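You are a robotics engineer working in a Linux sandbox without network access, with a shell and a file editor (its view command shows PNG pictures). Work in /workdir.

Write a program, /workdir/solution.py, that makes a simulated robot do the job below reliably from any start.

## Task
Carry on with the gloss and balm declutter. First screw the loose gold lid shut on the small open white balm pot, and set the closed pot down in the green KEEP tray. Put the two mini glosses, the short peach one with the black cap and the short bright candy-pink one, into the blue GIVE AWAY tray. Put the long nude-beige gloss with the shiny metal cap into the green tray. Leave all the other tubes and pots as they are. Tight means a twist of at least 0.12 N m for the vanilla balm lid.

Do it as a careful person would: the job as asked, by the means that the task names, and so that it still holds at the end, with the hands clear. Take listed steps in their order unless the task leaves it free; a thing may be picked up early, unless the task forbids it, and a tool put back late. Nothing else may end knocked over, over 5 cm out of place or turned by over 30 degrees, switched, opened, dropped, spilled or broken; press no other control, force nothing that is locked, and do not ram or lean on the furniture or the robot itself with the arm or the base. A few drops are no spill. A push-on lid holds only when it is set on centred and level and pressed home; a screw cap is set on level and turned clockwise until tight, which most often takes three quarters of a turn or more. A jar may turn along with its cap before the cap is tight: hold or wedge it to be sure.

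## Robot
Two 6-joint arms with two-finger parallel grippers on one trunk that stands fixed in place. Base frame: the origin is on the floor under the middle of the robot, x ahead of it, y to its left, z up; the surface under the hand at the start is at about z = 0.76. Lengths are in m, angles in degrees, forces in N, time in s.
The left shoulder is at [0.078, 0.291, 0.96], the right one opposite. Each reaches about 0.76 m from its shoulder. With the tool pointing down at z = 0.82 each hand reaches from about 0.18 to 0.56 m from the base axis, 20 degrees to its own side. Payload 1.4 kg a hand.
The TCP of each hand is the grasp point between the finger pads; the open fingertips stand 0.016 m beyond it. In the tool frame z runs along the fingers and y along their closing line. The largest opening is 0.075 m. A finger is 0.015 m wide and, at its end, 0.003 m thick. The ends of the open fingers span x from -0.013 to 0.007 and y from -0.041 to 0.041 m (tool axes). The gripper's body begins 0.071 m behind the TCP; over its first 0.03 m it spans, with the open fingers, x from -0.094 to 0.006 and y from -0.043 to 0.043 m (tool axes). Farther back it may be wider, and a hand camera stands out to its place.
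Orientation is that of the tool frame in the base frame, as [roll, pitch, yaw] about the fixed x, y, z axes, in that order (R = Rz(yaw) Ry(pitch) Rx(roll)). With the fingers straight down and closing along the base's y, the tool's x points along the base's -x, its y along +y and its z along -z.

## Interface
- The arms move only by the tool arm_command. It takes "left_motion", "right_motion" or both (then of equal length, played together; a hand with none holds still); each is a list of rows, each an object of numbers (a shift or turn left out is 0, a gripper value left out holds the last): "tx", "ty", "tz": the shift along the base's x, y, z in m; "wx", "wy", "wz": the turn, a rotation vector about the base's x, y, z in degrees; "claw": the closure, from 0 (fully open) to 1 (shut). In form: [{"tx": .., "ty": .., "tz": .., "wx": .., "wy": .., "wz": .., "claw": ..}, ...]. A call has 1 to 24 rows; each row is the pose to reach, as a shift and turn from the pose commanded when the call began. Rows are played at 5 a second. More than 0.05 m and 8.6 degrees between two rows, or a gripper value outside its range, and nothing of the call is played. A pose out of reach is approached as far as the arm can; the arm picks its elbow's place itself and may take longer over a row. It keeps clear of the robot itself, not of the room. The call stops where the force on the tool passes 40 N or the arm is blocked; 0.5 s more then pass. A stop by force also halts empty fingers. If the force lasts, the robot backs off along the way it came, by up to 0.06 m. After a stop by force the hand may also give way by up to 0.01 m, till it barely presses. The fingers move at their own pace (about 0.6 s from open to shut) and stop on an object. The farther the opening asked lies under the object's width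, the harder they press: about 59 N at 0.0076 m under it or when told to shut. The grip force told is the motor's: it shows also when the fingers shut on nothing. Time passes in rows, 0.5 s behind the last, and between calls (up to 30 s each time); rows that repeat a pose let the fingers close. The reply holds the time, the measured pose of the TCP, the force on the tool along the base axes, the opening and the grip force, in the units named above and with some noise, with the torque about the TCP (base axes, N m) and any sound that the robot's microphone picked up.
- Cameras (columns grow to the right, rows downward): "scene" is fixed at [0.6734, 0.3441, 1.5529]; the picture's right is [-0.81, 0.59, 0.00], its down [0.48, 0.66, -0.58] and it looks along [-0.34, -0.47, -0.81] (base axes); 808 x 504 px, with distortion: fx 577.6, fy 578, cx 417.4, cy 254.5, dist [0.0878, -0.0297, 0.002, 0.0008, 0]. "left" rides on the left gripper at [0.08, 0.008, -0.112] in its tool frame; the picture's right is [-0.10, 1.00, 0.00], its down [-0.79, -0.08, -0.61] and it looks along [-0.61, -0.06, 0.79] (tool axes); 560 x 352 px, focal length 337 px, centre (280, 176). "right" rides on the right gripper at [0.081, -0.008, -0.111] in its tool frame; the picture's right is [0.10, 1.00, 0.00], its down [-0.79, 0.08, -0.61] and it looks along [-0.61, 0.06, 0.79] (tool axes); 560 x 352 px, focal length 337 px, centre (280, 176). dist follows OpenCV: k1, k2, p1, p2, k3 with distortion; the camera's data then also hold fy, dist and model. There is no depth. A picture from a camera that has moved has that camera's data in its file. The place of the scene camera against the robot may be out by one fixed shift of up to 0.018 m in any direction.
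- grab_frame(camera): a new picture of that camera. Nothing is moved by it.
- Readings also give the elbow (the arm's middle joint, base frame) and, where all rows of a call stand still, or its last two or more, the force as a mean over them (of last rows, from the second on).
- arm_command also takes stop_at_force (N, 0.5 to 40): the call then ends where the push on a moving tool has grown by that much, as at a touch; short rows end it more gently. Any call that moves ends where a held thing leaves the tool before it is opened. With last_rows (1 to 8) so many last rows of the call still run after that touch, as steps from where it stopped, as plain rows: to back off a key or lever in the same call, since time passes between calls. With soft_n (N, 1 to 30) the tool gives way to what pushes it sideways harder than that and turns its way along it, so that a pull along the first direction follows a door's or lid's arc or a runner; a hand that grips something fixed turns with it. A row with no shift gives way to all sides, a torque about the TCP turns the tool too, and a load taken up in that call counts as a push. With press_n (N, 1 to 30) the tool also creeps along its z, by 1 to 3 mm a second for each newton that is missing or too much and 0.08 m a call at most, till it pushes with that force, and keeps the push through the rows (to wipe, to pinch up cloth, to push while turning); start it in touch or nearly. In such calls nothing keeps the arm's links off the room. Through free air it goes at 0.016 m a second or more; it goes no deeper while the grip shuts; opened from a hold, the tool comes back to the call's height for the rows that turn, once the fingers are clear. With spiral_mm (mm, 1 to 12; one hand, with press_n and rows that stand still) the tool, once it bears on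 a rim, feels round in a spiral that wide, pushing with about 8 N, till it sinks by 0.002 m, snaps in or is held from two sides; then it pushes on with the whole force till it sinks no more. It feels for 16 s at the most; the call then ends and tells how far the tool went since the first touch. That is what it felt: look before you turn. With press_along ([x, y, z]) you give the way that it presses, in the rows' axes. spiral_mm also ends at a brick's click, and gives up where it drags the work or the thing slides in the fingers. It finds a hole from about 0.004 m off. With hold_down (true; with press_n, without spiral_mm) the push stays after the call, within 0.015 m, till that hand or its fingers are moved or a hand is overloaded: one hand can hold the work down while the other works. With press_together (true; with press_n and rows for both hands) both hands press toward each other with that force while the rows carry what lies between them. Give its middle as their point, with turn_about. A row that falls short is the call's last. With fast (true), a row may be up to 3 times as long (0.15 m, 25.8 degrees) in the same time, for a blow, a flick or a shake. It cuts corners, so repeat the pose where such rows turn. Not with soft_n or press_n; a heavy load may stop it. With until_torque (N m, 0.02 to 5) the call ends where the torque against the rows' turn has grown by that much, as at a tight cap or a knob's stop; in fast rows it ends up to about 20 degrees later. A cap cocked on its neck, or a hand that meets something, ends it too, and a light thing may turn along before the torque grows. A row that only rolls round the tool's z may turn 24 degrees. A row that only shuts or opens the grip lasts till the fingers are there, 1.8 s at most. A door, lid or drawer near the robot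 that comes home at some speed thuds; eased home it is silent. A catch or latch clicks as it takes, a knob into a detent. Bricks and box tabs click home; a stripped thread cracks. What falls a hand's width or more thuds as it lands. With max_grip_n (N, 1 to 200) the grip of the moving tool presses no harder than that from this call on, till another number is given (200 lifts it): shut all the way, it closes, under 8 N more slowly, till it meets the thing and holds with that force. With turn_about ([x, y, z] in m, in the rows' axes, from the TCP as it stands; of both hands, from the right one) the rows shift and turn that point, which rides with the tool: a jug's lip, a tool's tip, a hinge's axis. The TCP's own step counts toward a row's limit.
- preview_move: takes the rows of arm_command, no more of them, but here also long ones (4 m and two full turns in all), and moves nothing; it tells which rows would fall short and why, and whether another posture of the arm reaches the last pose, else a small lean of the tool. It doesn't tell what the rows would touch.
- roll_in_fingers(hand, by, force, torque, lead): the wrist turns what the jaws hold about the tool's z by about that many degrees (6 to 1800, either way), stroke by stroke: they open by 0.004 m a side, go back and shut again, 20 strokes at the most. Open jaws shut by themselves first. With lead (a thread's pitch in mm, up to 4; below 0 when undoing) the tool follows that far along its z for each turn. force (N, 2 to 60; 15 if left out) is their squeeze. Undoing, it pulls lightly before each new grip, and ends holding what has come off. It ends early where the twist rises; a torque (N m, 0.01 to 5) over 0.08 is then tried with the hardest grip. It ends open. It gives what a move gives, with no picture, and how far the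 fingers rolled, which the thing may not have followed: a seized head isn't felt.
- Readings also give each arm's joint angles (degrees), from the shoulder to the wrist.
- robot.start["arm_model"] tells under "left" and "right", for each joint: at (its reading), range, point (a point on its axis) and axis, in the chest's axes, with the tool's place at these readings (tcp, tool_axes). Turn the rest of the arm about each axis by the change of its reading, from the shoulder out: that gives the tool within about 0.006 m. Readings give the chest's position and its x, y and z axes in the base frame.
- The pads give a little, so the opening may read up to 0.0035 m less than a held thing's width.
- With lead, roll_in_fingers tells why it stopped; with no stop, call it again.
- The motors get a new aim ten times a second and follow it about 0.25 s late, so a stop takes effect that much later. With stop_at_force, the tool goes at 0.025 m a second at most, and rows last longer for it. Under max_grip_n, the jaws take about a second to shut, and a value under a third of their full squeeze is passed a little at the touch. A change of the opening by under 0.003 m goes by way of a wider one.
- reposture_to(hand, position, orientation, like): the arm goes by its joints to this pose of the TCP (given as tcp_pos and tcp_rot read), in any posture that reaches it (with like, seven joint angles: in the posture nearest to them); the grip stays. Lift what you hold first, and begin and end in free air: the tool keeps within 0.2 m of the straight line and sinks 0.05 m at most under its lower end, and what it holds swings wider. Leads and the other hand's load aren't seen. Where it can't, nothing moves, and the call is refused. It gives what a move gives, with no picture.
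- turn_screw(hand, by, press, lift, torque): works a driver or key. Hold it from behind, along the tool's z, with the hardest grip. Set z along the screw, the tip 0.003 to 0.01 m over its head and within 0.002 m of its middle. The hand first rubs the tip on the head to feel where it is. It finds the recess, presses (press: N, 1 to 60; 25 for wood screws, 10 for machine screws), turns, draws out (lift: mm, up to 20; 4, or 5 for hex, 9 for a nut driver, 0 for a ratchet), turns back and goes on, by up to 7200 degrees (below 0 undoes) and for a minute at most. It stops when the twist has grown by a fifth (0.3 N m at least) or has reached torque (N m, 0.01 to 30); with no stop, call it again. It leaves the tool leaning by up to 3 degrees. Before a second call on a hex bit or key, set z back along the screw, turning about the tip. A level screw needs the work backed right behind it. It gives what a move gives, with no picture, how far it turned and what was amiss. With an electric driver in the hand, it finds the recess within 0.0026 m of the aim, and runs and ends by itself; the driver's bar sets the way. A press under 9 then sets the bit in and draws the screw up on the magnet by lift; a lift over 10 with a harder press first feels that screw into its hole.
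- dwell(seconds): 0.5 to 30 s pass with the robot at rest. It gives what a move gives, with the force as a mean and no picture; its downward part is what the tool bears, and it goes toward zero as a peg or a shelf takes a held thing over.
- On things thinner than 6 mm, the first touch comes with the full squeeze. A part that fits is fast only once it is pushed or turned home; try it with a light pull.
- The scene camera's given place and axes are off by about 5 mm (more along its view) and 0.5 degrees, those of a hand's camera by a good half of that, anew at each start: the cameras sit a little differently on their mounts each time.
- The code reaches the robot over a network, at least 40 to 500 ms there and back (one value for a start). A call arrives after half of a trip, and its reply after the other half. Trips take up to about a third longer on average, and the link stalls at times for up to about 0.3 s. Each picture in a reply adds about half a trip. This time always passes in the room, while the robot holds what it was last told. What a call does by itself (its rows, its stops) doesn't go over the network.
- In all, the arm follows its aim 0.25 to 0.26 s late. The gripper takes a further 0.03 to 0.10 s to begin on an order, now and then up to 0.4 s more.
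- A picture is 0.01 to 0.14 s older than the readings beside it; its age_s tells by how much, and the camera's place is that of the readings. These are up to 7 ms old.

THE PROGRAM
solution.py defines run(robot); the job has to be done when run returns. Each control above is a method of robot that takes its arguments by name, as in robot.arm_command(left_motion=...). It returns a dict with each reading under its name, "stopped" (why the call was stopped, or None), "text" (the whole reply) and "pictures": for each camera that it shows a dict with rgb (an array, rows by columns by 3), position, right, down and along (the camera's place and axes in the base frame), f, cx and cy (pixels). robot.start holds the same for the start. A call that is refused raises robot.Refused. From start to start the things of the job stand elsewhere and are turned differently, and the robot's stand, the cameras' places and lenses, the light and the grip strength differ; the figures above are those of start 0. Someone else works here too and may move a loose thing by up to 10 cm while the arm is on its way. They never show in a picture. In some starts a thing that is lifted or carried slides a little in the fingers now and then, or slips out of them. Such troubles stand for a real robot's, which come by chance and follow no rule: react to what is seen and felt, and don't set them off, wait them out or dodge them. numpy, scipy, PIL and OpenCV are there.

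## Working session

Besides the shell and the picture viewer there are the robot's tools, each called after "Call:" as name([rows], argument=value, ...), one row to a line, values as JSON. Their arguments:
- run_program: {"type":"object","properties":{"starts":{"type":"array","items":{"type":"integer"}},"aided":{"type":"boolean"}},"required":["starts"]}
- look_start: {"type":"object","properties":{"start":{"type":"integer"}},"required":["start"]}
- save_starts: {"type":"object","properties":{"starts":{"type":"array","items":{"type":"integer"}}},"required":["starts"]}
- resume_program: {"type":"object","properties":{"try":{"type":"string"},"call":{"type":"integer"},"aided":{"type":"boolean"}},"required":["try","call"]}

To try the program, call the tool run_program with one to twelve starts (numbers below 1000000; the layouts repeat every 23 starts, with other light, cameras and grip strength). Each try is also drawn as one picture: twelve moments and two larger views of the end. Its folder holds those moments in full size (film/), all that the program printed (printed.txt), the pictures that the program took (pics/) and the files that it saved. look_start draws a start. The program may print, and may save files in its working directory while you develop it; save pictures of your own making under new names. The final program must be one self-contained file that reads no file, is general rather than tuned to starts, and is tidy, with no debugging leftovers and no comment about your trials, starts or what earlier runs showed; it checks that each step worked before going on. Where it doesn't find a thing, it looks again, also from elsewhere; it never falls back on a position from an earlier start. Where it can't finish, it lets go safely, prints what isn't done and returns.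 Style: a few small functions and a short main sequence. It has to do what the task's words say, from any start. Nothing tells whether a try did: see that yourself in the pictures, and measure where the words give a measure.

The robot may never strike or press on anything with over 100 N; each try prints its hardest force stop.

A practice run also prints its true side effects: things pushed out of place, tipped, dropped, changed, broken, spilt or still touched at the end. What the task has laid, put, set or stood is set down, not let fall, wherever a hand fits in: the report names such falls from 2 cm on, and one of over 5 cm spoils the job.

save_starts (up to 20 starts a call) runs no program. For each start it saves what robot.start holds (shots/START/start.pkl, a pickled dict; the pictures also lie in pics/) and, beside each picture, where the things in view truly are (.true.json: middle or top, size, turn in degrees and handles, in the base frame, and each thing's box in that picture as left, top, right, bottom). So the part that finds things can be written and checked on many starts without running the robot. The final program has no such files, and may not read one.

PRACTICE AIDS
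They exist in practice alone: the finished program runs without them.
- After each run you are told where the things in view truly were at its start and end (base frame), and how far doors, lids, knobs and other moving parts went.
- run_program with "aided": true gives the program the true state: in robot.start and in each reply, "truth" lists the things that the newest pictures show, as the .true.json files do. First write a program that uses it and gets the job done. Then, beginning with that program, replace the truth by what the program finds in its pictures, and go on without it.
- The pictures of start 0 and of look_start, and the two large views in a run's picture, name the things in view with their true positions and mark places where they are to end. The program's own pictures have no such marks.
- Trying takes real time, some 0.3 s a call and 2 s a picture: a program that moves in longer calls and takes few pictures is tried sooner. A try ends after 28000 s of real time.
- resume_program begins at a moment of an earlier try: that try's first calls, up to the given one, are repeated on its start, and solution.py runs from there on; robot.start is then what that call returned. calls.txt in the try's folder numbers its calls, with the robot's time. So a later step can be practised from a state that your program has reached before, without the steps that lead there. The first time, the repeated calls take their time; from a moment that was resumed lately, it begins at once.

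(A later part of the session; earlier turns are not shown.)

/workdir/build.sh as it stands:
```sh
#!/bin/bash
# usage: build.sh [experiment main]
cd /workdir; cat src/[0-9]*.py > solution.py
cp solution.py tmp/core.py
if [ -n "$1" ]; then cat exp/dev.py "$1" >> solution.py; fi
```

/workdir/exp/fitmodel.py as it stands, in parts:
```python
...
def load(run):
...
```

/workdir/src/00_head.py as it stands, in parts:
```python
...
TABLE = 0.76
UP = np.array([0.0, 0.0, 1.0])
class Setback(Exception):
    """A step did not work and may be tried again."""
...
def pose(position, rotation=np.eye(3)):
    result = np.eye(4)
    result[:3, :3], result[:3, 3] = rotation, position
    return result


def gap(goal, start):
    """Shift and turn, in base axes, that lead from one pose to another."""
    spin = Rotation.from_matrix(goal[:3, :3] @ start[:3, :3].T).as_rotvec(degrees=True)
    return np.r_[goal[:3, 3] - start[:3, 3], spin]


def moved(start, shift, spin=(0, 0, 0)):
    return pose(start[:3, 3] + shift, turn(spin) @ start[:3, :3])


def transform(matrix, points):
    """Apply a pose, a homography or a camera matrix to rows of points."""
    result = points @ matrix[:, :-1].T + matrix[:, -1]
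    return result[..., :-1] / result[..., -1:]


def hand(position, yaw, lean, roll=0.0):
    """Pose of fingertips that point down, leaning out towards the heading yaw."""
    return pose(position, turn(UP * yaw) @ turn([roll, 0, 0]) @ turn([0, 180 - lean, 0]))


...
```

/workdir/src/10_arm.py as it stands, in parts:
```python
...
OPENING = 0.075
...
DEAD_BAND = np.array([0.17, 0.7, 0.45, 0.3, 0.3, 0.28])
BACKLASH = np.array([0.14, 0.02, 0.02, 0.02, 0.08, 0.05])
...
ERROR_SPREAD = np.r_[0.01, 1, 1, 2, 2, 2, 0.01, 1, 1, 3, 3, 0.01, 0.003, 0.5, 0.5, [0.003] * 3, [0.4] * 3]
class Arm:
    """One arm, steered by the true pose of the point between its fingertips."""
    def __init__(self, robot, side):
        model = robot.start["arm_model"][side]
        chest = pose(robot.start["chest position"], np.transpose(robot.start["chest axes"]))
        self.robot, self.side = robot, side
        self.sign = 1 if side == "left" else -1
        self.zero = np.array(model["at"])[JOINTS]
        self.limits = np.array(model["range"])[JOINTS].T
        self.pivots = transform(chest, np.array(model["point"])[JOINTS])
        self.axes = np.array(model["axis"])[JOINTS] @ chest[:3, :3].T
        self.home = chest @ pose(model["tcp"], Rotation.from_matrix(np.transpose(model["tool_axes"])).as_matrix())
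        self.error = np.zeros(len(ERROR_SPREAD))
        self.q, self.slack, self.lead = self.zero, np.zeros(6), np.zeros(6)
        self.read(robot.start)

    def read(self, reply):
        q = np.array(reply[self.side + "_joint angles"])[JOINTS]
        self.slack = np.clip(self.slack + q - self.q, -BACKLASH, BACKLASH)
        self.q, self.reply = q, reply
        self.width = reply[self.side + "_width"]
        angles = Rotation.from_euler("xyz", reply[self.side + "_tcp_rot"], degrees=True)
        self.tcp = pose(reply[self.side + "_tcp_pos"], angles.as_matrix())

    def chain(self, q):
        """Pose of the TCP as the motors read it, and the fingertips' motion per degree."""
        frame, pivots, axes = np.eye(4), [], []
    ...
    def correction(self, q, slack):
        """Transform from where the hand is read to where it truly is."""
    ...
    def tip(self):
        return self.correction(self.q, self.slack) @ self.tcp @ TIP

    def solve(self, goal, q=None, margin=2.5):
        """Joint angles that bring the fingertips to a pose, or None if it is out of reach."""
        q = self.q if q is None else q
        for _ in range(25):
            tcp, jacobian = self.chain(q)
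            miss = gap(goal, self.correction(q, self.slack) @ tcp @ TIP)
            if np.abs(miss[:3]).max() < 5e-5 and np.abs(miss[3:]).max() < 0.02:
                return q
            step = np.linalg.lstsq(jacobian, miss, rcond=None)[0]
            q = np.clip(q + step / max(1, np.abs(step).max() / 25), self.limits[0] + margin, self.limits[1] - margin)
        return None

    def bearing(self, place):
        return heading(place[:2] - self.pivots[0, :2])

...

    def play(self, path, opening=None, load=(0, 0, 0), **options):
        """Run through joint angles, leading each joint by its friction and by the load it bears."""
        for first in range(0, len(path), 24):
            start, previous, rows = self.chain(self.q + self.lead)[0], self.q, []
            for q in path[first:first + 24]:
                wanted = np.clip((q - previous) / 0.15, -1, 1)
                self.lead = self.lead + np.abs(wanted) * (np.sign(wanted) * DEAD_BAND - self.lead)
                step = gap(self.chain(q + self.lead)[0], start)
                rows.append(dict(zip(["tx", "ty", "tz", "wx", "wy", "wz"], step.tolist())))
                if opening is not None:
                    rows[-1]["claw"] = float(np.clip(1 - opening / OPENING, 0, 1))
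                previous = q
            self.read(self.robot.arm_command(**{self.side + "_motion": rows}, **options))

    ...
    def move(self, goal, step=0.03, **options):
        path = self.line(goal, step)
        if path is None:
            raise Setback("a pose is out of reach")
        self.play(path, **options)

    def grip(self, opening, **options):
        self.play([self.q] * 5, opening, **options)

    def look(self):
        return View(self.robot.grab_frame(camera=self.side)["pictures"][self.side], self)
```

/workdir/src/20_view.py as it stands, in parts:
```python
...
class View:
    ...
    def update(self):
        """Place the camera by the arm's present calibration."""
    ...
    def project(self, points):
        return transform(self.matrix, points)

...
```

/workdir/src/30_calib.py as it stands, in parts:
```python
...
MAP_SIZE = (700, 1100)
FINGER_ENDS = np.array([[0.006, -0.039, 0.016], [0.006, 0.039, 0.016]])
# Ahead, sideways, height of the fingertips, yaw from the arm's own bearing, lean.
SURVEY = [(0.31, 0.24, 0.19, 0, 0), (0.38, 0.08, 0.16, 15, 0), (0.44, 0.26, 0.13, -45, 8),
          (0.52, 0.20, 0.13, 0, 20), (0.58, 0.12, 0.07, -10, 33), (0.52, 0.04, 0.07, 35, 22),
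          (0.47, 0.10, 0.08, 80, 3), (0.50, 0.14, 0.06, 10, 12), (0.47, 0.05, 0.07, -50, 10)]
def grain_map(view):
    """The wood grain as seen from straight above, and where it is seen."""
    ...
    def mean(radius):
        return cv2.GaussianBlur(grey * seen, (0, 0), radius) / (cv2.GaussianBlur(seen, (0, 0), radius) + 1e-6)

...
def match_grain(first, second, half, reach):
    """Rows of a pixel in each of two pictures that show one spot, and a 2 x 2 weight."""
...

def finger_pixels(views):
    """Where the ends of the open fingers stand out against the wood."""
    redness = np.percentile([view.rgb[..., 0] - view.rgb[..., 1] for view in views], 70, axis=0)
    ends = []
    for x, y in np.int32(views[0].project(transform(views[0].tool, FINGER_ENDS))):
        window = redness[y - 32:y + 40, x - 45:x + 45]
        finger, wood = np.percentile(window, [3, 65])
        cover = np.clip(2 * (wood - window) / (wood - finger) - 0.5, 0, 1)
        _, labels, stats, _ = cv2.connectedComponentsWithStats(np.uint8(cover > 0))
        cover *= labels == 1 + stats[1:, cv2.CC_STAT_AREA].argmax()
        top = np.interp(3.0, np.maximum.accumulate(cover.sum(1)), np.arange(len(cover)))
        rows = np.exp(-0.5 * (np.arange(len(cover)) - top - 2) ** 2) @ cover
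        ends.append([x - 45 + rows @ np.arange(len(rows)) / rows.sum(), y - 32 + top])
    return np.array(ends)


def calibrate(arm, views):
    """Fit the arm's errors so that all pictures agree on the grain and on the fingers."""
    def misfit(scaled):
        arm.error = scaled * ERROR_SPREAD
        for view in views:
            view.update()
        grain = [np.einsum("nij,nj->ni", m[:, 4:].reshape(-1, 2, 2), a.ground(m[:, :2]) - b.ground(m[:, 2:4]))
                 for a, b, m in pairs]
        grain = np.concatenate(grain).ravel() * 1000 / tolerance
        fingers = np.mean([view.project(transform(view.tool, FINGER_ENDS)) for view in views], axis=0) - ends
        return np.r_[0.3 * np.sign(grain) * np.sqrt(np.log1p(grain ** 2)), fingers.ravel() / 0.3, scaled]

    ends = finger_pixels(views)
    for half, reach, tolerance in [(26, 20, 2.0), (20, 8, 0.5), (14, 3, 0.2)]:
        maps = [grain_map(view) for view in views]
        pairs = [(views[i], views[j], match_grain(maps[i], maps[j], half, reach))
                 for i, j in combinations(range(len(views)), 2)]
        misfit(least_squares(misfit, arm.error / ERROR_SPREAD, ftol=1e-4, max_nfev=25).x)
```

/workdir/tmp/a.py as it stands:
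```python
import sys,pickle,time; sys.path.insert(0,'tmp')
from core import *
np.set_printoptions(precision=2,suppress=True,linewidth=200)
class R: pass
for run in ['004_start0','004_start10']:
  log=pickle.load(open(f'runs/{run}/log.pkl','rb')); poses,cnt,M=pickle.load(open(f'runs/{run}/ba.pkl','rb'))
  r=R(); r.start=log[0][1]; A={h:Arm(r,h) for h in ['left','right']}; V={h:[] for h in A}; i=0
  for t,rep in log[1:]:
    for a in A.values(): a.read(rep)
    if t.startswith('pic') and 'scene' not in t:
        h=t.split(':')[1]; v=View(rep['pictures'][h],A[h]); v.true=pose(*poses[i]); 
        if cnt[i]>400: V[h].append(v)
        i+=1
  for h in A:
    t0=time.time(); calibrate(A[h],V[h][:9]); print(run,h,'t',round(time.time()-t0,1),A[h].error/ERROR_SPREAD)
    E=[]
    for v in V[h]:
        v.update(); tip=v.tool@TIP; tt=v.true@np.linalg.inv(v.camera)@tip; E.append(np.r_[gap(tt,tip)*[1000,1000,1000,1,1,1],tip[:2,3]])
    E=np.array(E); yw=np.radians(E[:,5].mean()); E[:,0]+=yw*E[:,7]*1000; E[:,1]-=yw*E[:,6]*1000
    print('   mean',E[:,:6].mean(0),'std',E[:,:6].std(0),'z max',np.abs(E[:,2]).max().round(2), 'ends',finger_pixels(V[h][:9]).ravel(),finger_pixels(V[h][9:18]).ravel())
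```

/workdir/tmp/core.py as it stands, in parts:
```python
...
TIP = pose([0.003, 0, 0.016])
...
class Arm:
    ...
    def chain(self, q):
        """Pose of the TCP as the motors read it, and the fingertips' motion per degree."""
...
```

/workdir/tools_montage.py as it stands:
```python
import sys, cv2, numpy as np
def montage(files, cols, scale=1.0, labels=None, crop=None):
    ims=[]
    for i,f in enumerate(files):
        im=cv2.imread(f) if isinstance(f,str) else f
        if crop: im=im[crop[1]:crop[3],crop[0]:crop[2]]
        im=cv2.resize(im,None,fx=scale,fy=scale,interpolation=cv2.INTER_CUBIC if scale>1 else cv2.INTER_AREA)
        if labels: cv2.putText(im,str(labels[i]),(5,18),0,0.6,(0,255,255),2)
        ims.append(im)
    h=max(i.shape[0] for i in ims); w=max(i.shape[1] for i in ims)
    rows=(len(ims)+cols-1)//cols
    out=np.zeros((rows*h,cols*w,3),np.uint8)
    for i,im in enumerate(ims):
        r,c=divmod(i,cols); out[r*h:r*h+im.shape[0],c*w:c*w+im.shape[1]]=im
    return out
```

```bash
cd /workdir; python3 - <<'E'
import re
s=open('src/30_calib.py').read()
i=s.index('def finger_pixels')
s=s[:i]+'''def finger_pixels(views):
    """Where the ends of the open fingers stand out against the wood."""
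    redness = np.percentile([1 - view.rgb[..., 1] / (view.rgb[..., 0] + 5) for view in views], 70, axis=0)
    ends = []
    for x, y in np.int32(views[0].project(transform(views[0].tool, FINGER_ENDS))):
        window = redness[y - 32:y + 40, x - 45:x + 45]
        finger, wood = np.percentile(window, [3, 65])
        cover = np.clip(2 * (wood - window) / (wood - finger) - 0.5, 0, 1)
        _, labels, stats, _ = cv2.connectedComponentsWithStats(np.uint8(cover > 0.7))
        cover *= cv2.dilate(np.uint8(labels == 1 + stats[1:, cv2.CC_STAT_AREA].argmax()), np.ones((5, 5)))
        top = np.interp(3.0, np.maximum.accumulate(cover.sum(1)), np.arange(len(cover)))
        rows = np.exp(-0.5 * (np.arange(len(cover)) - top - 2) ** 2) @ cover
        ends.append([x - 45 + rows @ np.arange(len(rows)) / rows.sum(), y - 32 + top])
    return np.array(ends)


def calibrate(arm, views):
    """Fit the arm's errors so that all pictures agree on the grain and on the fingers."""
    def misfit(scaled):
        error, jitters = np.split(scaled, [len(ERROR_SPREAD)])
        if not np.array_equal(arm.error, error * ERROR_SPREAD):
            arm.error = error * ERROR_SPREAD
            for view in views:
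                view.update()
        cameras = np.array([moved(view.camera, jitter[:3], jitter[3:])
                            for view, jitter in zip(views, jitters.reshape(-1, 6) * JITTER)])[owners]
        directions = np.einsum("nkij,nkj->nki", cameras[..., :3, :3], rays)
        spots = cameras[..., :2, 3] + directions[..., :2] * (TABLE - cameras[..., 2:3, 3]) / directions[..., 2:]
        grain = np.einsum("nij,nj->ni", weights, spots[:, 0] - spots[:, 1]).ravel() * 1000 / tolerance
        fingers = np.mean([view.project(transform(view.tool, FINGER_ENDS)) for view in views], axis=0) - ends
        return np.r_[np.sign(grain) * np.sqrt(np.log1p(grain ** 2)), fingers.ravel() / 0.3, scaled]

    ends, scaled = finger_pixels(views), np.zeros(len(ERROR_SPREAD) + 6 * len(views))
    for half, reach, tolerance in [(26, 20, 2.0), (20, 8, 0.5), (14, 3, 0.2)]:
        maps = [grain_map(view) for view in views]
        found = {pair: match_grain(maps[pair[0]], maps[pair[1]], half, reach)
                 for pair in combinations(range(len(views)), 2)}
        owners = np.repeat(list(found), [len(rows) for rows in found.values()], axis=0)
        matches = np.vstack(list(found.values()))
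        rays = np.dstack([matches[:, :4].reshape(-1, 2, 2), np.ones((len(matches), 2))]) @ np.linalg.inv(views[0].lens).T
        weights = matches[:, 4:].reshape(-1, 2, 2)
        scaled = least_squares(misfit, scaled, ftol=1e-3, max_nfev=15, x_scale=30.0).x
        misfit(scaled)


'''
s=s.replace("FINGER_ENDS =","JITTER = np.array([0.0004, 0.0004, 0.0002, 0.04, 0.04, 0.07])\nFINGER_ENDS =",1)
open('src/30_calib.py','w').write(s)
E
./build.sh; python3 tmp/a.py
```

```text
004_start0 left t 4.8 [  0.    -2.39   0.67  -1.03  -0.64  -5.8   -0.    -5.54  -3.22   0.51  -0.15   0.    -3.99   0.63  -2.68  -4.6    2.55   0.86   0.74  15.2  -22.94]
   mean [-7.68 12.15  5.19 -0.62 -1.19 -2.46] std [2.31 4.66 1.63 0.65 0.54 0.08] z max 10.78 ends [184.11  77.   375.33 128.68] [195.59  76.   375.85 128.23]
004_start0 right t 5.1 [ 0.01 -0.19 -0.07  0.62 -0.04 -1.6  -0.   -1.38 -1.1  -1.66 -0.73 -0.   -1.11  0.14 -1.93  0.66  0.88  0.61  0.81 -0.35  0.61]
   mean [ 7.23 17.21  2.12 -0.08 -0.05 -2.33] std [0.66 0.8  0.34 0.05 0.08 0.07] z max 2.72 ends [185.88 119.55 366.87 134.42] [186.33 119.02 367.12 134.93]
004_start10 left t 5.7 [ 0.03  0.06  0.08  1.04  0.    1.07 -0.   -1.08  0.35 -0.94 -1.37 -0.   -0.84  0.01 -1.7   0.17 -0.88  2.04 -0.28 -0.83 -0.21]
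   mean [ 7.65 10.95  2.03  0.01 -0.01 -1.5 ] std [0.71 0.59 0.33 0.04 0.06 0.06] z max 2.54 ends [188.19 141.94 375.42 126.71] [188.71 142.24 375.73 126.12]
004_start10 right t 5.7 [-0.01  0.17  0.12 -1.5  -0.2  -1.27  0.   -1.19 -1.04 -0.37 -0.95 -0.    0.09  0.16 -2.39 -0.23 -1.14 -0.12  0.13 -0.6   0.57]
   mean [-11.21   7.8    1.67  -0.03   0.    -1.32] std [0.6  0.8  0.23 0.06 0.04 0.04] z max 2.03 ends [193.89 131.97 372.39 146.24] [193.   131.41 371.66 146.36]
```

```bash
cd /workdir; cat > tmp/b.py <<'E'
import sys,pickle,time; sys.path.insert(0,'tmp'); sys.path.insert(0,'.')
from core import *
from tools_montage import montage
ims=[]
for run in ['004_start0','004_start10']:
  log=pickle.load(open(f'runs/{run}/log.pkl','rb'))
  for h in ['left','right']:
    P=[r['pictures'][h]['rgb'].astype(np.float32) for t,r in log if t.startswith('pic:'+h)][:9]
    a=np.percentile([1-p[...,1]/(p[...,0]+5) for p in P],70,axis=0)
    ims.append(cv2.cvtColor(np.clip(a*400,0,255).astype(np.uint8),cv2.COLOR_GRAY2BGR)[60:220,120:440])
    ims.append(np.median(P,axis=0).astype(np.uint8)[60:220,120:440,::-1]*2)
cv2.imwrite('tmp/m.png',montage(ims,4,1.2))
E
python3 tmp/b.py
```

```text
(no output)
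```

View /workdir/tmp/m.png

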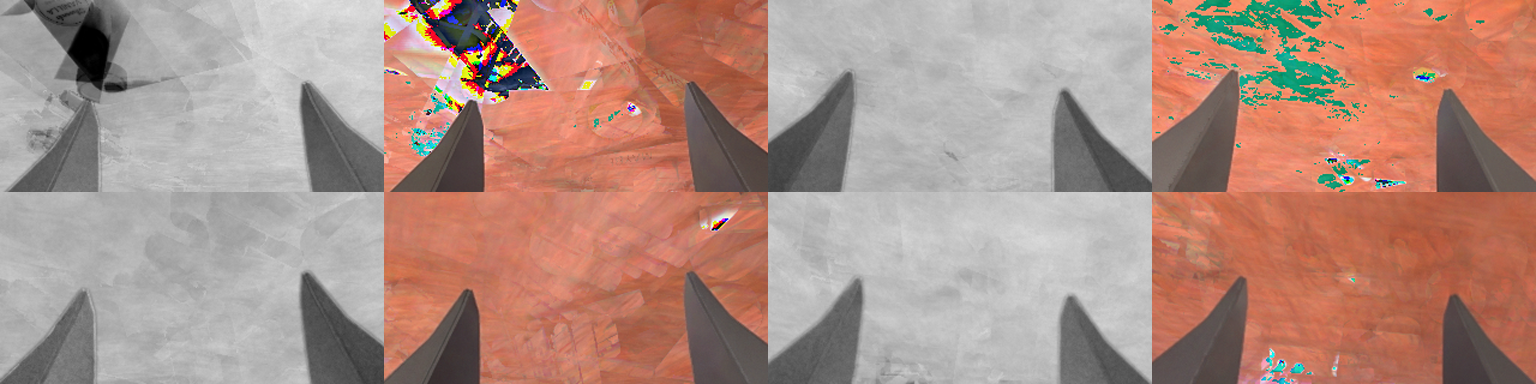

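```bash
cd /workdir; python3 - <<'E'
s=open('src/30_calib.py').read()
s=s.replace('''    redness = np.percentile([1 - view.rgb[..., 1] / (view.rgb[..., 0] + 5) for view in views], 70, axis=0)
    ends = []
''','''    redness, ends = np.array([view.rgb[..., 0] - view.rgb[..., 1] for view in views]), []
    woods = np.array([view.wood() for view in views])
''').replace('''        window = redness[y - 32:y + 40, x - 45:x + 45]
''','''        clearest = np.argsort(-woods[:, y - 32:y + 25, x - 30:x + 30].sum((1, 2)))[:5]
        window = np.median(redness[clearest, y - 32:y + 40, x - 45:x + 45], axis=0)
''')
s+='''def survey(arm):
    """Look over the table from many sides, and calibrate the arm by these pictures."""
    views = []
    for x, y, z, yaw, lean in SURVEY:
        place = np.array([x, arm.sign * y, TABLE + z])
        arm.travel(hand(place, arm.bearing(place) + arm.sign * yaw, lean), opening=OPENING)
        views.append(arm.look())
    calibrate(arm, views)
    return views


'''
open('src/30_calib.py','w').write(s)
s=open('src/10_arm.py').read()
s=s.replace('''    def grip(self''','''    def travel(self, goal, **options):
        self.move(goal, **options)

    def park(self):
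        self.travel(hand([0.24, self.sign * 0.40, TABLE + 0.19], 0, 0))

    def grip(self''')
open('src/10_arm.py','w').write(s)
E
cat > exp/dev.py <<'E'
import pickle, time
np.set_printoptions(precision=2, suppress=True, linewidth=200)
class Logged:
    def __init__(s, robot):
        s.r=robot; s.start=robot.start; s.Refused=robot.Refused; s.log=[('start',{},robot.start)]; s.truth={}
        s.keep(robot.start)
    def keep(s,rep):
        for x in rep.get('truth',[]):
            if 'centre' in x: s.truth[x['name']]=x
    def __getattr__(s,name):
        def f(**kw):
            rep=getattr(s.r,name)(**kw); s.log.append((name,kw,rep)); s.keep(rep); return rep
        return f
    def mark(s,tag,**kw): s.log.append(('mark:'+tag,kw,{}))
    def save(s): pickle.dump(s.log,open('log.pkl','wb'))
def logged(main):
    def run(robot):
        r=Logged(robot)
        try: main(r)
        finally: r.save()
    return run
MM=np.array([1000,1000,1000,1,1,1])
E
cat > exp/e1.py <<'E'
@logged
def run(robot):
    arms={s:Arm(robot,s) for s in ['left','right']}
    T=robot.truth
    lid=np.array(T['vanilla balm lid']['centre'])
    for a in arms.values(): a.park()
    for s,a in arms.items():
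        survey(a); robot.mark('calib',side=s,error=a.error)
        out=[]
        for off,yaw,lean in ([([0.04,-0.03,0],0,25),([0.0,-0.055,0],60,12),([0.03,-0.21,0],0,18)] if s=='right' else [([0.055,0.125,0],-10,33),([0.05,0.30,0],0,22),([0.0,0.31,0],-60,10)]):
            p=lid+off; p[2]=TABLE; y=a.bearing(p)+yaw
            if a.solve(hand(p+UP*0.05,y,lean)) is None: out.append('x'); continue
            a.move(hand(p+UP*0.05,y,lean),opening=0.01)
            E=[]
            for k in range(4):
                g=hand(p+UP*0.02,y,lean); a.move(g); E.append(gap(a.tip(),g)[:3]*1000)
            a.move(hand(p-UP*0.003,y,lean),step=0.006); E.append(gap(a.tip(),hand(p,y,lean))[:3]*1000)
            a.move(hand(a.tip()[:3,3]-UP*0.003,y,lean),step=0.006)
            low=min(transform(a.tip(),np.array([[0.003,-0.005,0],[0.003,0.005,0]]))[:,2])
            print(s,'touch %.1f'%((low-TABLE)*1000),'Fz',a.reply[s+'_force'][2],*np.round(E,1))
            a.move(hand(p+UP*0.06,y,lean))
        a.park()
E
./build.sh exp/e1.py
```

```text
(no output)
```

Call:
run_program(starts=[3,13], aided=true)

```text
start 3: the program ran to its end; ended at 151 s after 88 calls; force stops 0; side effects: none; picture: runs/006_start3/film.png
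truly, at the start (base frame, m): vanilla balm pot middle [0.459, -0.032, 0.768], turned 163.0 degrees; keep tray top [0.277, -0.16, 0.764], turned -73.0 degrees; peach mini lip gloss middle [0.59, 0.113, 0.767], turned -39.0 degrees; give away tray middle [0.341, 0.133, 0.774], turned -39.0 degrees; pink mini lip gloss middle [0.601, 0.103, 0.766], turned -39.0 degrees; nude lip gloss middle [0.529, -0.215, 0.767], turned -174.0 degrees; keep tray middle [0.277, -0.16, 0.774], turned -73.0 degrees; vanilla balm lid middle [0.52, -0.09, 0.764], turned -90.0 degrees; nude lip gloss wand middle [0.531, -0.234, 0.767], turned -174.0 degrees; clear lip gloss middle [0.604, -0.202, 0.767], turned 176.0 degrees; clear lip gloss wand middle [0.603, -0.221, 0.767], turned 176.0 degrees; slim cherry lipstick middle [0.62, -0.096, 0.766], turned -22.0 degrees; coral lip gloss wand middle [0.619, -0.214, 0.767], turned -4.0 degrees; coral lip gloss middle [0.617, -0.232, 0.767], turned -4.0 degrees; slim cherry lipstick cap middle [0.638, -0.051, 0.766], turned -22.0 degrees; peach mini lip gloss wand middle [0.6, 0.125, 0.767], turned -39.0 degrees
truly, at the end (base frame, m): vanilla balm pot middle [0.459, -0.032, 0.768], turned 163.0 degrees; keep tray top [0.277, -0.16, 0.764], turned -73.0 degrees; peach mini lip gloss middle [0.59, 0.113, 0.767], turned -39.0 degrees; give away tray middle [0.341, 0.133, 0.774], turned -39.0 degrees; pink mini lip gloss middle [0.601, 0.103, 0.766], turned -39.0 degrees; nude lip gloss middle [0.529, -0.215, 0.767], turned -174.0 degrees; keep tray middle [0.277, -0.16, 0.774], turned -73.0 degrees; glass of water middle [0.5, -0.6, 0.806], turned -90.0 degrees; nude lip gloss wand middle [0.531, -0.234, 0.767], turned -174.0 degrees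; makeup brush middle [0.56, -0.49, 0.776], turned -10.0 degrees; clear lip gloss wand middle [0.603, -0.221, 0.767], turned 176.0 degrees
left touch 1.6 Fz 2.8 [ 0.4 -0.2  2.7] [0.5 0.2 0.8] [0.7 0.1 0.4] [-1.6  1.6 -2.7] [-1.9  1.6  2.4]
left touch 1.0 Fz 4.2 [-1.5 -0.2  0.9] [-0.8  0.5 -0.1] [0.3 0.1 0.2] [ 1.5  0.1 -0.2] [-0.4  1.3  2.6]
left touch 1.1 Fz 4.8 [-2.7  1.4 -0.3] [ 0.5 -1.2  0.8] [ 0.9 -0.8 -1. ] [-0.  -0.2 -0.6] [-0.2  0.1  1.7]
right touch 1.0 Fz 3.9 [-0.3  0.4 -0.5] [ 0.4 -0.3 -1.7] [ 1.2 -0.5 -0.5] [-0.1 -1.3  0. ] [ 0.9 -1.1  2.4]
right touch 0.5 Fz 2.7 [ 1.4  1.1 -0.5] [-1.8 -0.6 -0.5] [-1.  -0.4 -0.5] [-0.2  0.2 -0.1] [ 2.3 -0.2  1.2]
right touch 0.6 Fz 3.6 [2.9 1.2 2.5] [-2.2  0.5 -3.6] [ 2.1 -0.5  2.9] [ 2.  -0.8  0.8] [-0.2 -0.2  1.7]

start 13: the program ran to its end; ended at 153 s after 88 calls; force stops 0; side effects: none; picture: runs/006_start13/film.png
truly, at the start (base frame, m): vanilla balm pot middle [0.478, 0.041, 0.768], turned -144.0 degrees; keep tray top [0.331, -0.088, 0.764], turned 104.0 degrees; peach mini lip gloss middle [0.59, 0.163, 0.767], turned -39.0 degrees; give away tray middle [0.352, 0.268, 0.774], turned -90.0 degrees; pink mini lip gloss middle [0.601, 0.154, 0.766], turned -39.0 degrees; nude lip gloss middle [0.529, -0.165, 0.767], turned -174.0 degrees; keep tray middle [0.331, -0.088, 0.774], turned 104.0 degrees; vanilla balm lid middle [0.52, -0.04, 0.764], turned -90.0 degrees; nude lip gloss wand middle [0.531, -0.184, 0.767], turned -174.0 degrees; peach mini lip gloss wand middle [0.6, 0.175, 0.767], turned -39.0 degrees; dusty rose lip gloss middle [0.619, 0.153, 0.767], turned -40.0 degrees; pink mini lip gloss wand middle [0.609, 0.163, 0.766], turned -39.0 degrees; plum lip gloss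 middle [0.627, 0.139, 0.767], turned -40.0 degrees; pearl lip oil middle [0.636, 0.108, 0.769], turned -40.0 degrees; slim lilac lip gloss middle [0.641, 0.136, 0.765], turned -41.0 degrees; dusty rose lip gloss wand middle [0.63, 0.166, 0.767], turned -40.0 degrees
truly, at the end (base frame, m): vanilla balm pot middle [0.478, 0.041, 0.768], turned -144.0 degrees; keep tray top [0.331, -0.088, 0.764], turned 104.0 degrees; peach mini lip gloss middle [0.59, 0.163, 0.767], turned -39.0 degrees; give away tray middle [0.352, 0.268, 0.774], turned -90.0 degrees; pink mini lip gloss middle [0.601, 0.154, 0.766], turned -39.0 degrees; nude lip gloss middle [0.529, -0.165, 0.767], turned -174.0 degrees; keep tray middle [0.331, -0.088, 0.774], turned 104.0 degrees; glass of water middle [0.5, -0.55, 0.806], turned -90.0 degrees; nude lip gloss wand middle [0.531, -0.184, 0.767], turned -174.0 degrees; makeup brush middle [0.56, -0.44, 0.776], turned -10.0 degrees; swatch tile middle [0.58, 0.455, 0.763], turned -87.0 degrees; clear lip gloss wand middle [0.603, -0.171, 0.767], turned 176.0 degrees
left touch 1.5 Fz 4.8 [-0.1  0.5 -0.2] [0.5 0.2 0.5] [-1.5  0.9 -1.4] [ 1.1 -1.6  0.8] [-1.2  0.3  3.1]
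left touch 1.2 Fz 3.8 [-0.4  0.5 -0.7] [-1.4  0.4 -3.5] [-0.6  1.1 -0.4] [1.6 0.4 1.6] [-0.9  0.2  2.4]
left touch 1.3 Fz 4.4 [-2.3  1.1 -1.2] [-1.9  0.9 -2.3] [ 1.6 -1.3  4.1] [-1.2 -0.3 -1.6] [-0.5 -0.3  1.9]
right touch 0.0 Fz 7.3 [1.2 0.1 2.9] [1.  0.7 0.3] [-1.7 -1.7 -3.1] [4.5 2.8 7.1] [-1.7 -0.7  1.6]
right touch 0.8 Fz 2.1 [-2.4 -2.2 -4.1] [3.1 0.7 4.5] [-1.2 -1.1 -3.1] [0.2 1.3 3.9] [-0.8  0.6  1.4]
right touch 0.7 Fz 3.8 [ 5.  -0.7  5.6] [-4.6 -1.2 -4.4] [ 6.1 -0.4  6.7] [-0.7  1.1 -0.8] [-1.4  1.1  1.2]
```

```bash
cd /workdir; cat > tmp/a.py <<'E'
import sys,pickle,time; sys.path.insert(0,'tmp')
from core import *
np.set_printoptions(precision=2,suppress=True,linewidth=200,formatter={'float':lambda x:'%5.2f'%x})
class R: pass
def ikread(a,T):
    q=a.q.copy()
    for i in range(8):
        t,J=a.chain(q); q=q+np.linalg.solve(J,gap(T@TIP,t@TIP))
    return q
for run,h in [('006_start13','right'),('006_start3','left')]:
  log=pickle.load(open(f'runs/{run}/log.pkl','rb'))
  r=R(); r.start=log[0][2]; a=Arm(r,h); cmd=a.tcp.copy(); c0=a.q; on=False; n=0
  for name,kw,rep in log[1:]:
    if name=='mark:calib' and kw['side']==h: on=True
    if name=='arm_command' and h+'_motion' in kw:
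        row=kw[h+'_motion'][-1]; q0=ikread(a,a.tcp)
        cmd=moved(cmd,[row[k] for k in ('tx','ty','tz')],[row[k] for k in ('wx','wy','wz')]); a.read(rep)
        c=ikread(a,cmd); q=ikread(a,a.tcp)
        if on and n<17: n+=1; print(len(kw[h+'_motion']),'dc',(c-c0)[:4],'dq',(q-q0)[:4],'c-q',c-q)
        c0=c
  print()
E
python3 tmp/a.py
```

```text
9 dc [-7.90  3.08  1.54 -27.30] dq [-7.35  2.86  1.26 -26.80] c-q [-0.40  0.87 -0.24 -0.12  0.13  0.13]
1 dc [-0.53  2.16  2.85 -5.47] dq [-0.57  2.20  2.12 -4.81] c-q [-0.36  0.83  0.50 -0.78 -0.31 -0.25]
1 dc [ 0.22 -0.12  0.60 -0.56] dq [ 0.09  0.04  0.57 -0.81] c-q [-0.22  0.67  0.52 -0.53 -0.05 -0.38]
1 dc [ 0.15 -0.11  0.10  0.85] dq [ 0.10  0.02  0.59  0.10] c-q [-0.17  0.54  0.04  0.22 -0.22 -0.36]
1 dc [ 0.11 -0.94 -1.46  0.20] dq [-0.06 -0.31 -1.54  0.35] c-q [ 0.00 -0.10  0.12  0.08 -0.08 -0.19]
6 dc [ 0.09  3.44  3.29 -4.37] dq [ 0.12  1.52  2.92 -3.26] c-q [-0.03  1.82  0.48 -1.03  0.37  0.03]
1 dc [ 0.08  0.12  0.44 -0.74] dq [ 0.04  0.06 -0.09  0.04] c-q [ 0.02  1.89  1.02 -1.81  0.34 -0.33]
2 dc [ 0.05 -6.02 -5.84 10.07] dq [-0.00 -3.22 -3.98  7.71] c-q [ 0.07 -0.92 -0.84  0.55  0.28 -0.17]
9 dc [ 0.06  6.04 -12.44 26.36] dq [-0.01  4.51 -13.10 26.63] c-q [ 0.13  0.62 -0.18  0.28 -0.33 -0.47]
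2 dc [ 0.16  1.37  6.25 -6.89] dq [ 0.08  1.28  6.45 -6.83] c-q [ 0.21  0.70 -0.38  0.21  0.03 -0.25]
1 dc [ 0.16  0.07 -2.01  1.17] dq [ 0.07  0.40 -2.80  1.63] c-q [ 0.30  0.37  0.42 -0.24  0.08 -0.09]
1 dc [ 0.06 -1.85  2.77 -1.79] dq [-0.02 -0.21  2.12 -1.32] c-q [ 0.38 -1.27  1.06 -0.71  0.23  0.38]
1 dc [ 0.06 -0.22 -1.23  0.67] dq [ 0.28 -0.60 -0.49  0.46] c-q [ 0.16 -0.89  0.32 -0.50 -0.12  0.34]
5 dc [-0.39  3.41  3.11 -4.58] dq [-0.17  1.04  3.32 -4.49] c-q [-0.05  1.49  0.11 -0.59 -0.43  0.02]
1 dc [-0.07  0.70 -1.62  1.02] dq [-0.01  0.41 -0.85  0.81] c-q [-0.11  1.78 -0.66 -0.37 -0.55 -0.32]
2 dc [-0.20 -4.57 -7.31 10.62] dq [-0.20 -1.55 -8.69 10.61] c-q [-0.11 -1.23  0.72 -0.37 -0.25 -0.04]
12 dc [-19.15 -12.76 25.85 -25.02] dq [-19.14 -13.27 26.94 -25.42] c-q [-0.12 -0.71 -0.37  0.03  0.34  0.36]

7 dc [-6.37  2.36  6.49 -33.78] dq [-5.88  2.14  6.48 -33.80] c-q [-0.19  0.82 -0.26  0.02  0.18  0.21]
1 dc [-0.39  2.50  1.65 -4.44] dq [-0.40  2.46  1.19 -3.86] c-q [-0.18  0.86  0.20 -0.55  0.06  0.16]
1 dc [-0.09  0.14  0.38 -0.50] dq [-0.09  0.02  0.48 -0.65] c-q [-0.19  0.98  0.10 -0.41 -0.20 -0.02]
1 dc [ 0.02  0.05  0.07 -0.00] dq [ 0.01  0.08 -0.06 -0.02] c-q [-0.18  0.95  0.23 -0.39 -0.13 -0.19]
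1 dc [ 0.02  0.05  0.07  0.49] dq [-0.04  0.05  0.46 -0.01] c-q [-0.12  0.96 -0.16  0.11 -0.13 -0.23]
4 dc [ 0.13  2.21  0.73 -3.72] dq [ 0.12  1.81 -0.14 -1.24] c-q [-0.11  1.36  0.71 -2.37  0.06 -0.27]
1 dc [-0.08 -1.80  1.89 -2.30] dq [-0.20 -0.87  1.85 -1.88] c-q [ 0.01  0.43  0.75 -2.79  0.44 -0.17]
2 dc [ 0.20 -4.53 -5.89 10.20] dq [ 0.20 -3.10 -4.53  6.95] c-q [ 0.01 -0.99 -0.61  0.46  0.30 -0.07]
6 dc [-16.15 -3.78  5.76 10.95] dq [-15.95 -5.11  4.99 11.37] c-q [-0.19  0.33  0.16  0.04  0.29  0.07]
2 dc [-0.16  2.28  4.45 -6.19] dq [-0.13  1.90  4.11 -5.70] c-q [-0.22  0.71  0.51 -0.46 -0.15 -0.07]
1 dc [-0.06  0.40 -1.43  0.35] dq [-0.05  0.16 -0.09 -0.17] c-q [-0.23  0.95 -0.83  0.07 -0.19 -0.07]
1 dc [ 0.13  0.20 -0.47  0.59] dq [ 0.09  0.41 -0.88  0.68] c-q [-0.18  0.75 -0.41 -0.02 -0.01 -0.01]
1 dc [ 0.10 -1.61  1.45 -1.10] dq [-0.03 -0.08  0.37 -0.70] c-q [-0.05 -0.78  0.67 -0.42 -0.02  0.04]
4 dc [ 0.10  3.43  1.57 -3.36] dq [-0.08  1.26  1.80 -2.95] c-q [ 0.13  1.39  0.45 -0.82  0.19  0.07]
1 dc [-0.22  0.41 -0.42 -0.20] dq [-0.04  0.10 -0.15  0.14] c-q [-0.05  1.70  0.18 -1.17  0.11 -0.27]
2 dc [ 0.09 -6.32 -5.30 10.32] dq [ 0.04 -4.17 -4.03  8.69] c-q [ 0.00 -0.46 -1.10  0.46  0.15  0.07]
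9 dc [ 1.51  1.67 -1.81 18.02] dq [ 1.35  0.87 -2.62 17.94] c-q [ 0.16  0.34 -0.29  0.54 -0.17 -0.52]
```

```bash
cd /workdir; python3 - <<'E'
import glob
from tools_montage import *
f=sorted(glob.glob('runs/006_start13/pics/*.png'))[3:]
cv2.imwrite('tmp/m.png',montage(f,4,0.8,[x[-13:-4] for x in f]))
E
```

```text
(no output)
```

View /workdir/tmp/m.png

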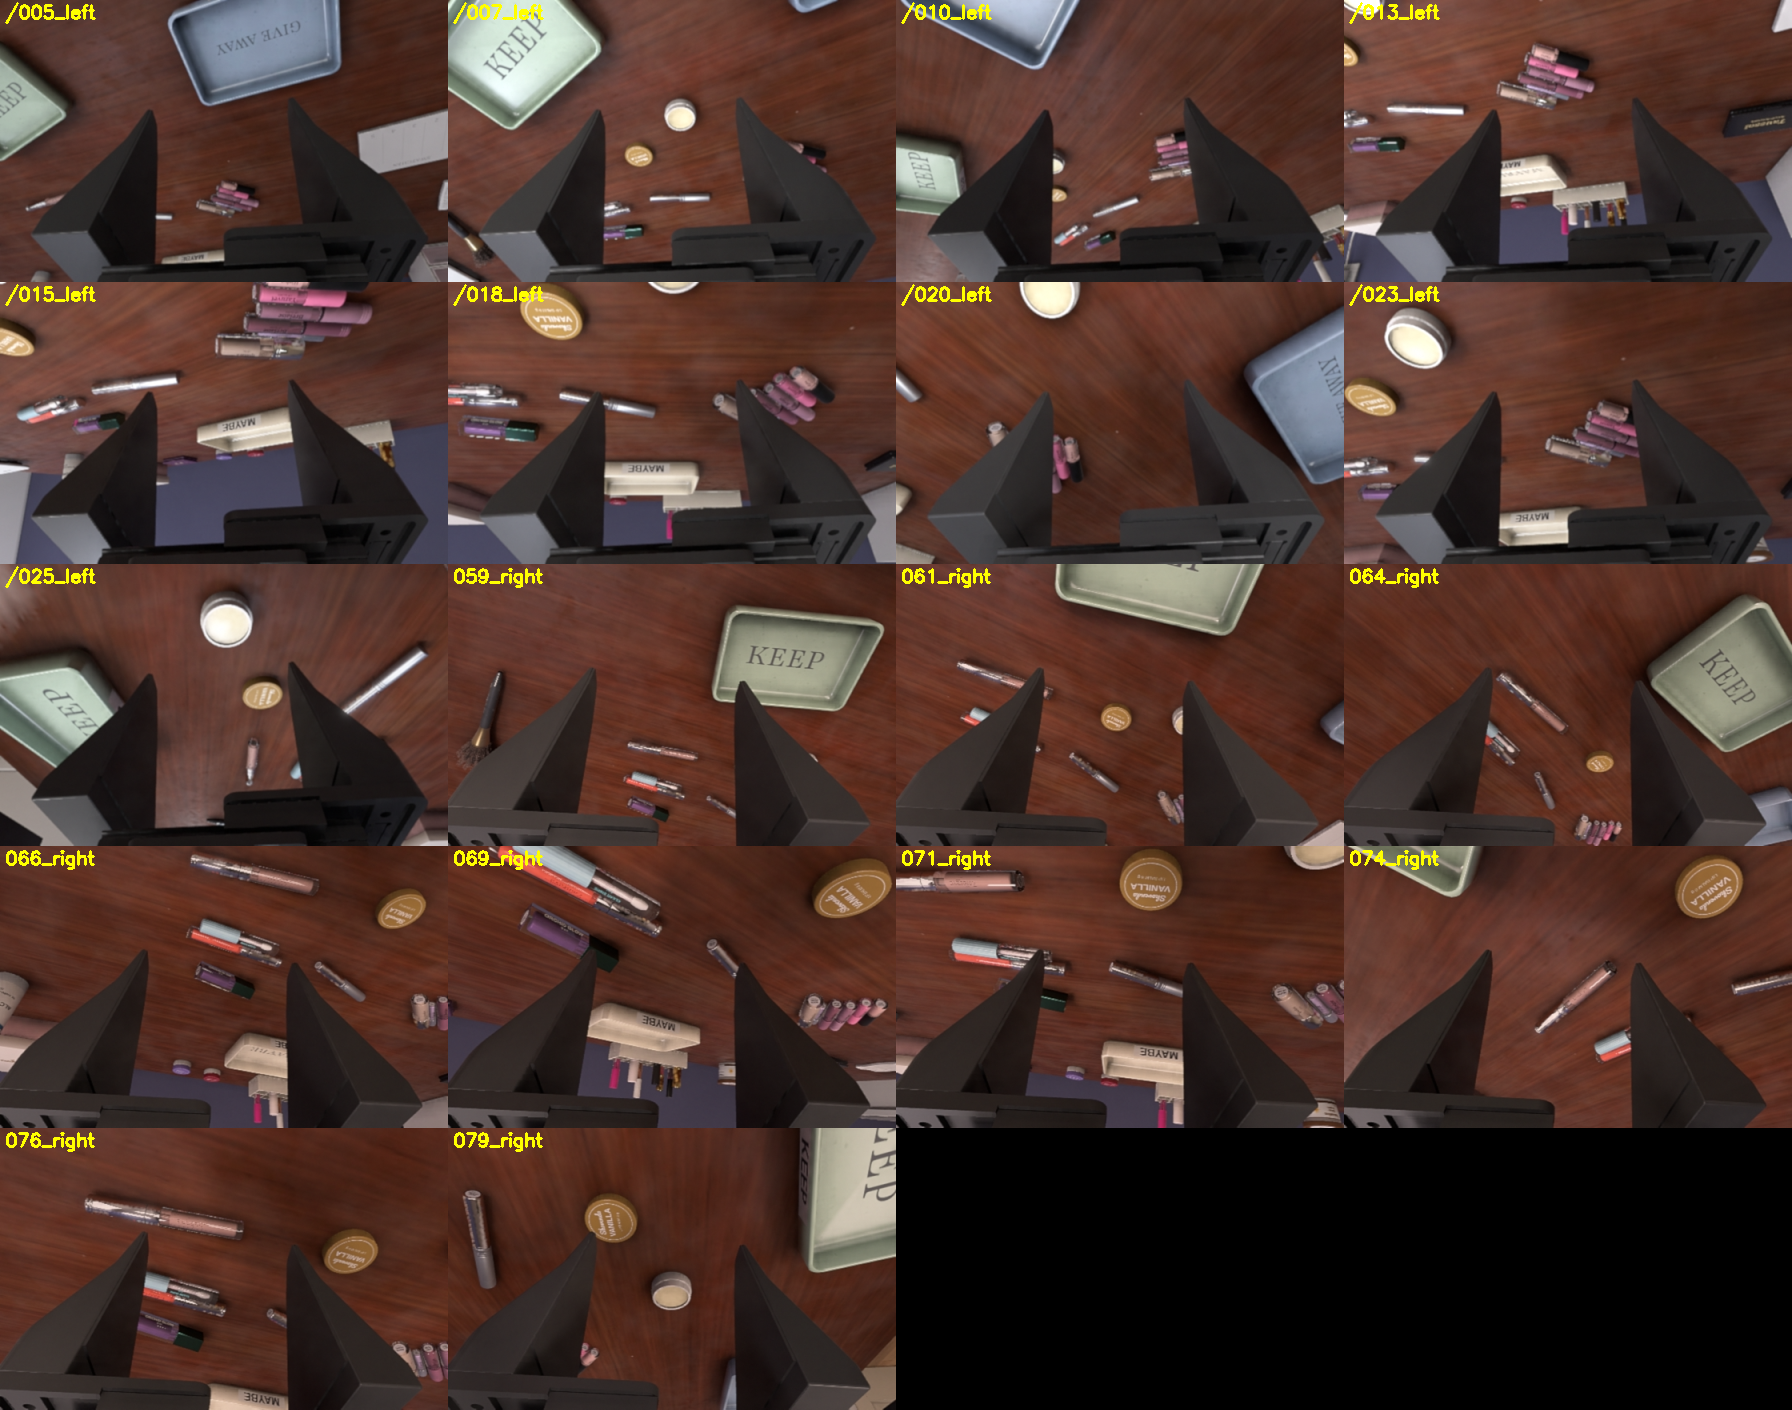

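```bash
cd /workdir; python3 - <<'E'
s=open('src/10_arm.py').read()
i=s.index('    def play(self'); j=s.index('    def look(self')
s=s[:i]+'''    def send(self, aims, opening=None, **options):
        """Command a row for each set of joint angles."""
        start = self.chain(self.aim)[0]
        rows = [dict(zip(["tx", "ty", "tz", "wx", "wy", "wz"], gap(self.chain(aim)[0], start).tolist())) for aim in aims]
        if opening is not None:
            rows = [dict(row, claw=float(np.clip(1 - opening / OPENING, 0, 1))) for row in rows]
        self.read(self.robot.arm_command(**{self.side + "_motion": rows}, **options))
        self.aim = aims[-1]

    def follow(self, path, **options):
        """Run through joint angles, leading each joint by its friction."""
        start, previous, lead, aims = self.q, self.q, self.aim - self.q, []
        for q, rest in zip(path, np.abs(path[-1] - np.array([self.q] + path[:-1]))):
            wanted = np.where(q > previous, self.friction[1], self.friction[0])
            if np.abs(path[-1] - start).max() < 2:
                wanted = np.where((lead / wanted > 1) & (lead / wanted < 2), lead, wanted)
            lead = lead + np.clip(wanted - lead, -0.35, 0.35) * (np.maximum(rest, np.abs(path[-1] - start)) > 0.04)
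            aims.append(q + lead)
            previous = q
        self.send(aims, **options)

    def line(self, start, goal, q, step):
        """Joint angles along a straight way, easing in and out, or None if a part is out of reach."""
        way = gap(goal, start)
        count = int(np.clip(max(np.linalg.norm(way[:3]) / step, np.linalg.norm(way[3:]) / 5) + 2, 6, 24))
        path = [q]
        for share in 0.5 - 0.5 * np.cos(np.pi * np.arange(1, count + 1) / count):
            path.append(self.solve(moved(start, way[:3] * share, way[3:] * share), path[-1]))
            if path[-1] is None:
                return None
        return path[1:]

    def move(self, goal, step=0.025, **options):
        start = self.tip()
        way = gap(goal, start)
        legs = int(max(np.linalg.norm(way[:3]) / 0.55, np.linalg.norm(way[3:]) / 110)) + 1
        for share in np.arange(1, legs + 1) / legs:
            path = self.line(self.tip(), moved(start, way[:3] * share, way[3:] * share), self.q, step)
            if path is None:
                raise Setback("a pose is out of reach")
            self.follow(path, **options)

    def travel(self, goal, **options):
        self.move(goal, **options)

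    def park(self):
        self.travel(hand([0.24, self.sign * 0.40, TABLE + 0.19], 0, 0))

    def grip(self, opening, **options):
        self.send([self.aim] * 5, opening, **options)

'''+s[j:]
s=s.replace('''        self.q, self.slack, self.lead = self.zero, np.zeros(6), np.zeros(6)
''','''        self.q, self.aim, self.slack = self.zero, self.zero, np.zeros(6)
        self.friction = np.array([-DEAD_BAND, DEAD_BAND])
''')
s=s.replace('''        self.slack = np.clip(self.slack + q - self.q, -BACKLASH, BACKLASH)
        self.q, self.reply = q, reply
        self.width = reply[self.side + "_width"]
        angles = Rotation.from_euler("xyz", reply[self.side + "_tcp_rot"], degrees=True)
        self.tcp = pose(reply[self.side + "_tcp_pos"], angles.as_matrix())
''','''        angles = Rotation.from_euler("xyz", reply[self.side + "_tcp_rot"], degrees=True)
        self.tcp = pose(reply[self.side + "_tcp_pos"], angles.as_matrix())
        self.slack = np.clip(self.slack + q - self.q, -BACKLASH, BACKLASH)
        self.q, self.reply, self.width = q, reply, reply[self.side + "_width"]
''')
s=s.replace('''            path = self.line(self.tip(), moved(start, way[:3] * share, way[3:] * share), self.q, step)
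''','''            path = self.line(self.tip(), moved(start, way[:3] * share, way[3:] * share), self.q, step)
''')
s=s.replace('''        for _ in range(25):
            tcp, jacobian = self.chain(q)
            miss = gap(goal, self.correction(q, self.slack) @ tcp @ TIP)''','''        rounding = np.linalg.inv(self.chain(self.q)[0]) @ self.tcp
        for _ in range(25):
            tcp, jacobian = self.chain(q)
            miss = gap(goal, self.correction(q, self.slack) @ tcp @ rounding @ TIP)''')
open('src/10_arm.py','w').write(s)
E
cat > exp/e2.py <<'E'
def wrist(a,g):
    J=a.chain(a.q)[1]; e=gap(g,a.tip())
    dq=np.zeros(6); dq[3:]=np.linalg.solve(J[[0,1,5],3:],e[[0,1,5]])
    a.follow([a.q+dq*s for s in (0.25,0.5,0.75,1,1)])
@logged
def run(robot):
    arms={s:Arm(robot,s) for s in ['left','right']}
    rng=np.random.default_rng(0)
    for a in arms.values(): a.park()
    for s,a in arms.items():
        res={0:[],1:[]}
        for k in range(12):
            p=np.array([rng.uniform(0.48,0.55),a.sign*rng.uniform(0.0,0.15),0.83]); y=a.bearing(p)+rng.uniform(-30,30); lean=rng.uniform(27,34)
            a.move(hand(p+UP*0.03,y,lean)); g=hand(p,y,lean); E=[]
            a.move(g,step=0.005); E.append(gap(a.tip(),g))
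            for i in range(3):
                if k%2: wrist(a,g)
                else: a.move(g)
                E.append(gap(a.tip(),g))
            g=moved(g,-UP*0.015); a.move(g,step=0.003); E.append(gap(a.tip(),g))
            res[k%2].append(E)
        for m in res:
            E=np.array(res[m])*MM
            print(s,m,'xy',np.sqrt((E[...,:2]**2).sum(2).mean(0)),'z',np.sqrt((E[...,2]**2).mean(0)),'rot',np.sqrt((E[...,3:]**2).sum(2).mean(0)))
        a.park()
E
./build.sh exp/e2.py
```

```text
(no output)
```

Call:
run_program(starts=[13], aided=true)

```text
start 13: the program ran to its end; ended at 336 s after 148 calls; force stops 0; side effects: none; picture: runs/007_start13/film.png
truly, at the start (base frame, m): vanilla balm pot middle [0.478, 0.041, 0.768], turned -144.0 degrees; keep tray top [0.331, -0.088, 0.764], turned 104.0 degrees; peach mini lip gloss middle [0.59, 0.163, 0.767], turned -39.0 degrees; give away tray middle [0.352, 0.268, 0.774], turned -90.0 degrees; pink mini lip gloss middle [0.601, 0.154, 0.766], turned -39.0 degrees; nude lip gloss middle [0.529, -0.165, 0.767], turned -174.0 degrees; keep tray middle [0.331, -0.088, 0.774], turned 104.0 degrees; vanilla balm lid middle [0.52, -0.04, 0.764], turned -90.0 degrees; nude lip gloss wand middle [0.531, -0.184, 0.767], turned -174.0 degrees; peach mini lip gloss wand middle [0.6, 0.175, 0.767], turned -39.0 degrees; dusty rose lip gloss middle [0.619, 0.153, 0.767], turned -40.0 degrees; pink mini lip gloss wand middle [0.609, 0.163, 0.766], turned -39.0 degrees; plum lip gloss middle [0.627, 0.139, 0.767], turned -40.0 degrees; pearl lip oil middle [0.636, 0.108, 0.769], turned -40.0 degrees; slim lilac lip gloss middle [0.641, 0.136, 0.765], turned -41.0 degrees; dusty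 rose lip gloss wand middle [0.63, 0.166, 0.767], turned -40.0 degrees
truly, at the end (base frame, m): vanilla balm pot middle [0.478, 0.041, 0.768], turned -144.0 degrees; keep tray top [0.331, -0.088, 0.764], turned 104.0 degrees; peach mini lip gloss middle [0.59, 0.163, 0.767], turned -39.0 degrees; give away tray middle [0.352, 0.268, 0.774], turned -90.0 degrees; pink mini lip gloss middle [0.601, 0.154, 0.766], turned -39.0 degrees; nude lip gloss middle [0.529, -0.165, 0.767], turned -174.0 degrees; keep tray middle [0.331, -0.088, 0.774], turned 104.0 degrees; glass of water middle [0.5, -0.55, 0.806], turned -90.0 degrees; nude lip gloss wand middle [0.531, -0.184, 0.767], turned -174.0 degrees; swatch tile middle [0.58, 0.455, 0.763], turned -87.0 degrees; makeup brush middle [0.56, -0.44, 0.776], turned -10.0 degrees
left 0 xy [1.52 1.03 1.16 1.34 2.24] z [0.53 1.41 0.88 1.49 1.23] rot [0.31 0.31 0.31 0.31 0.37]
left 1 xy [1.62 2.18 1.57 1.14 1.44] z [1.29 2.28 2.56 2.66 0.34] rot [0.27 0.46 0.51 0.45 0.38]
right 0 xy [1.18 1.74 1.27 1.45 1.6 ] z [1.28 2.79 1.15 1.11 0.97] rot [0.36 0.43 0.23 0.35 0.26]
right 1 xy [1.84 1.6  0.85 0.86 1.95] z [2.82 2.41 2.9  3.06 2.07] rot [0.37 0.41 0.47 0.52 0.46]
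```

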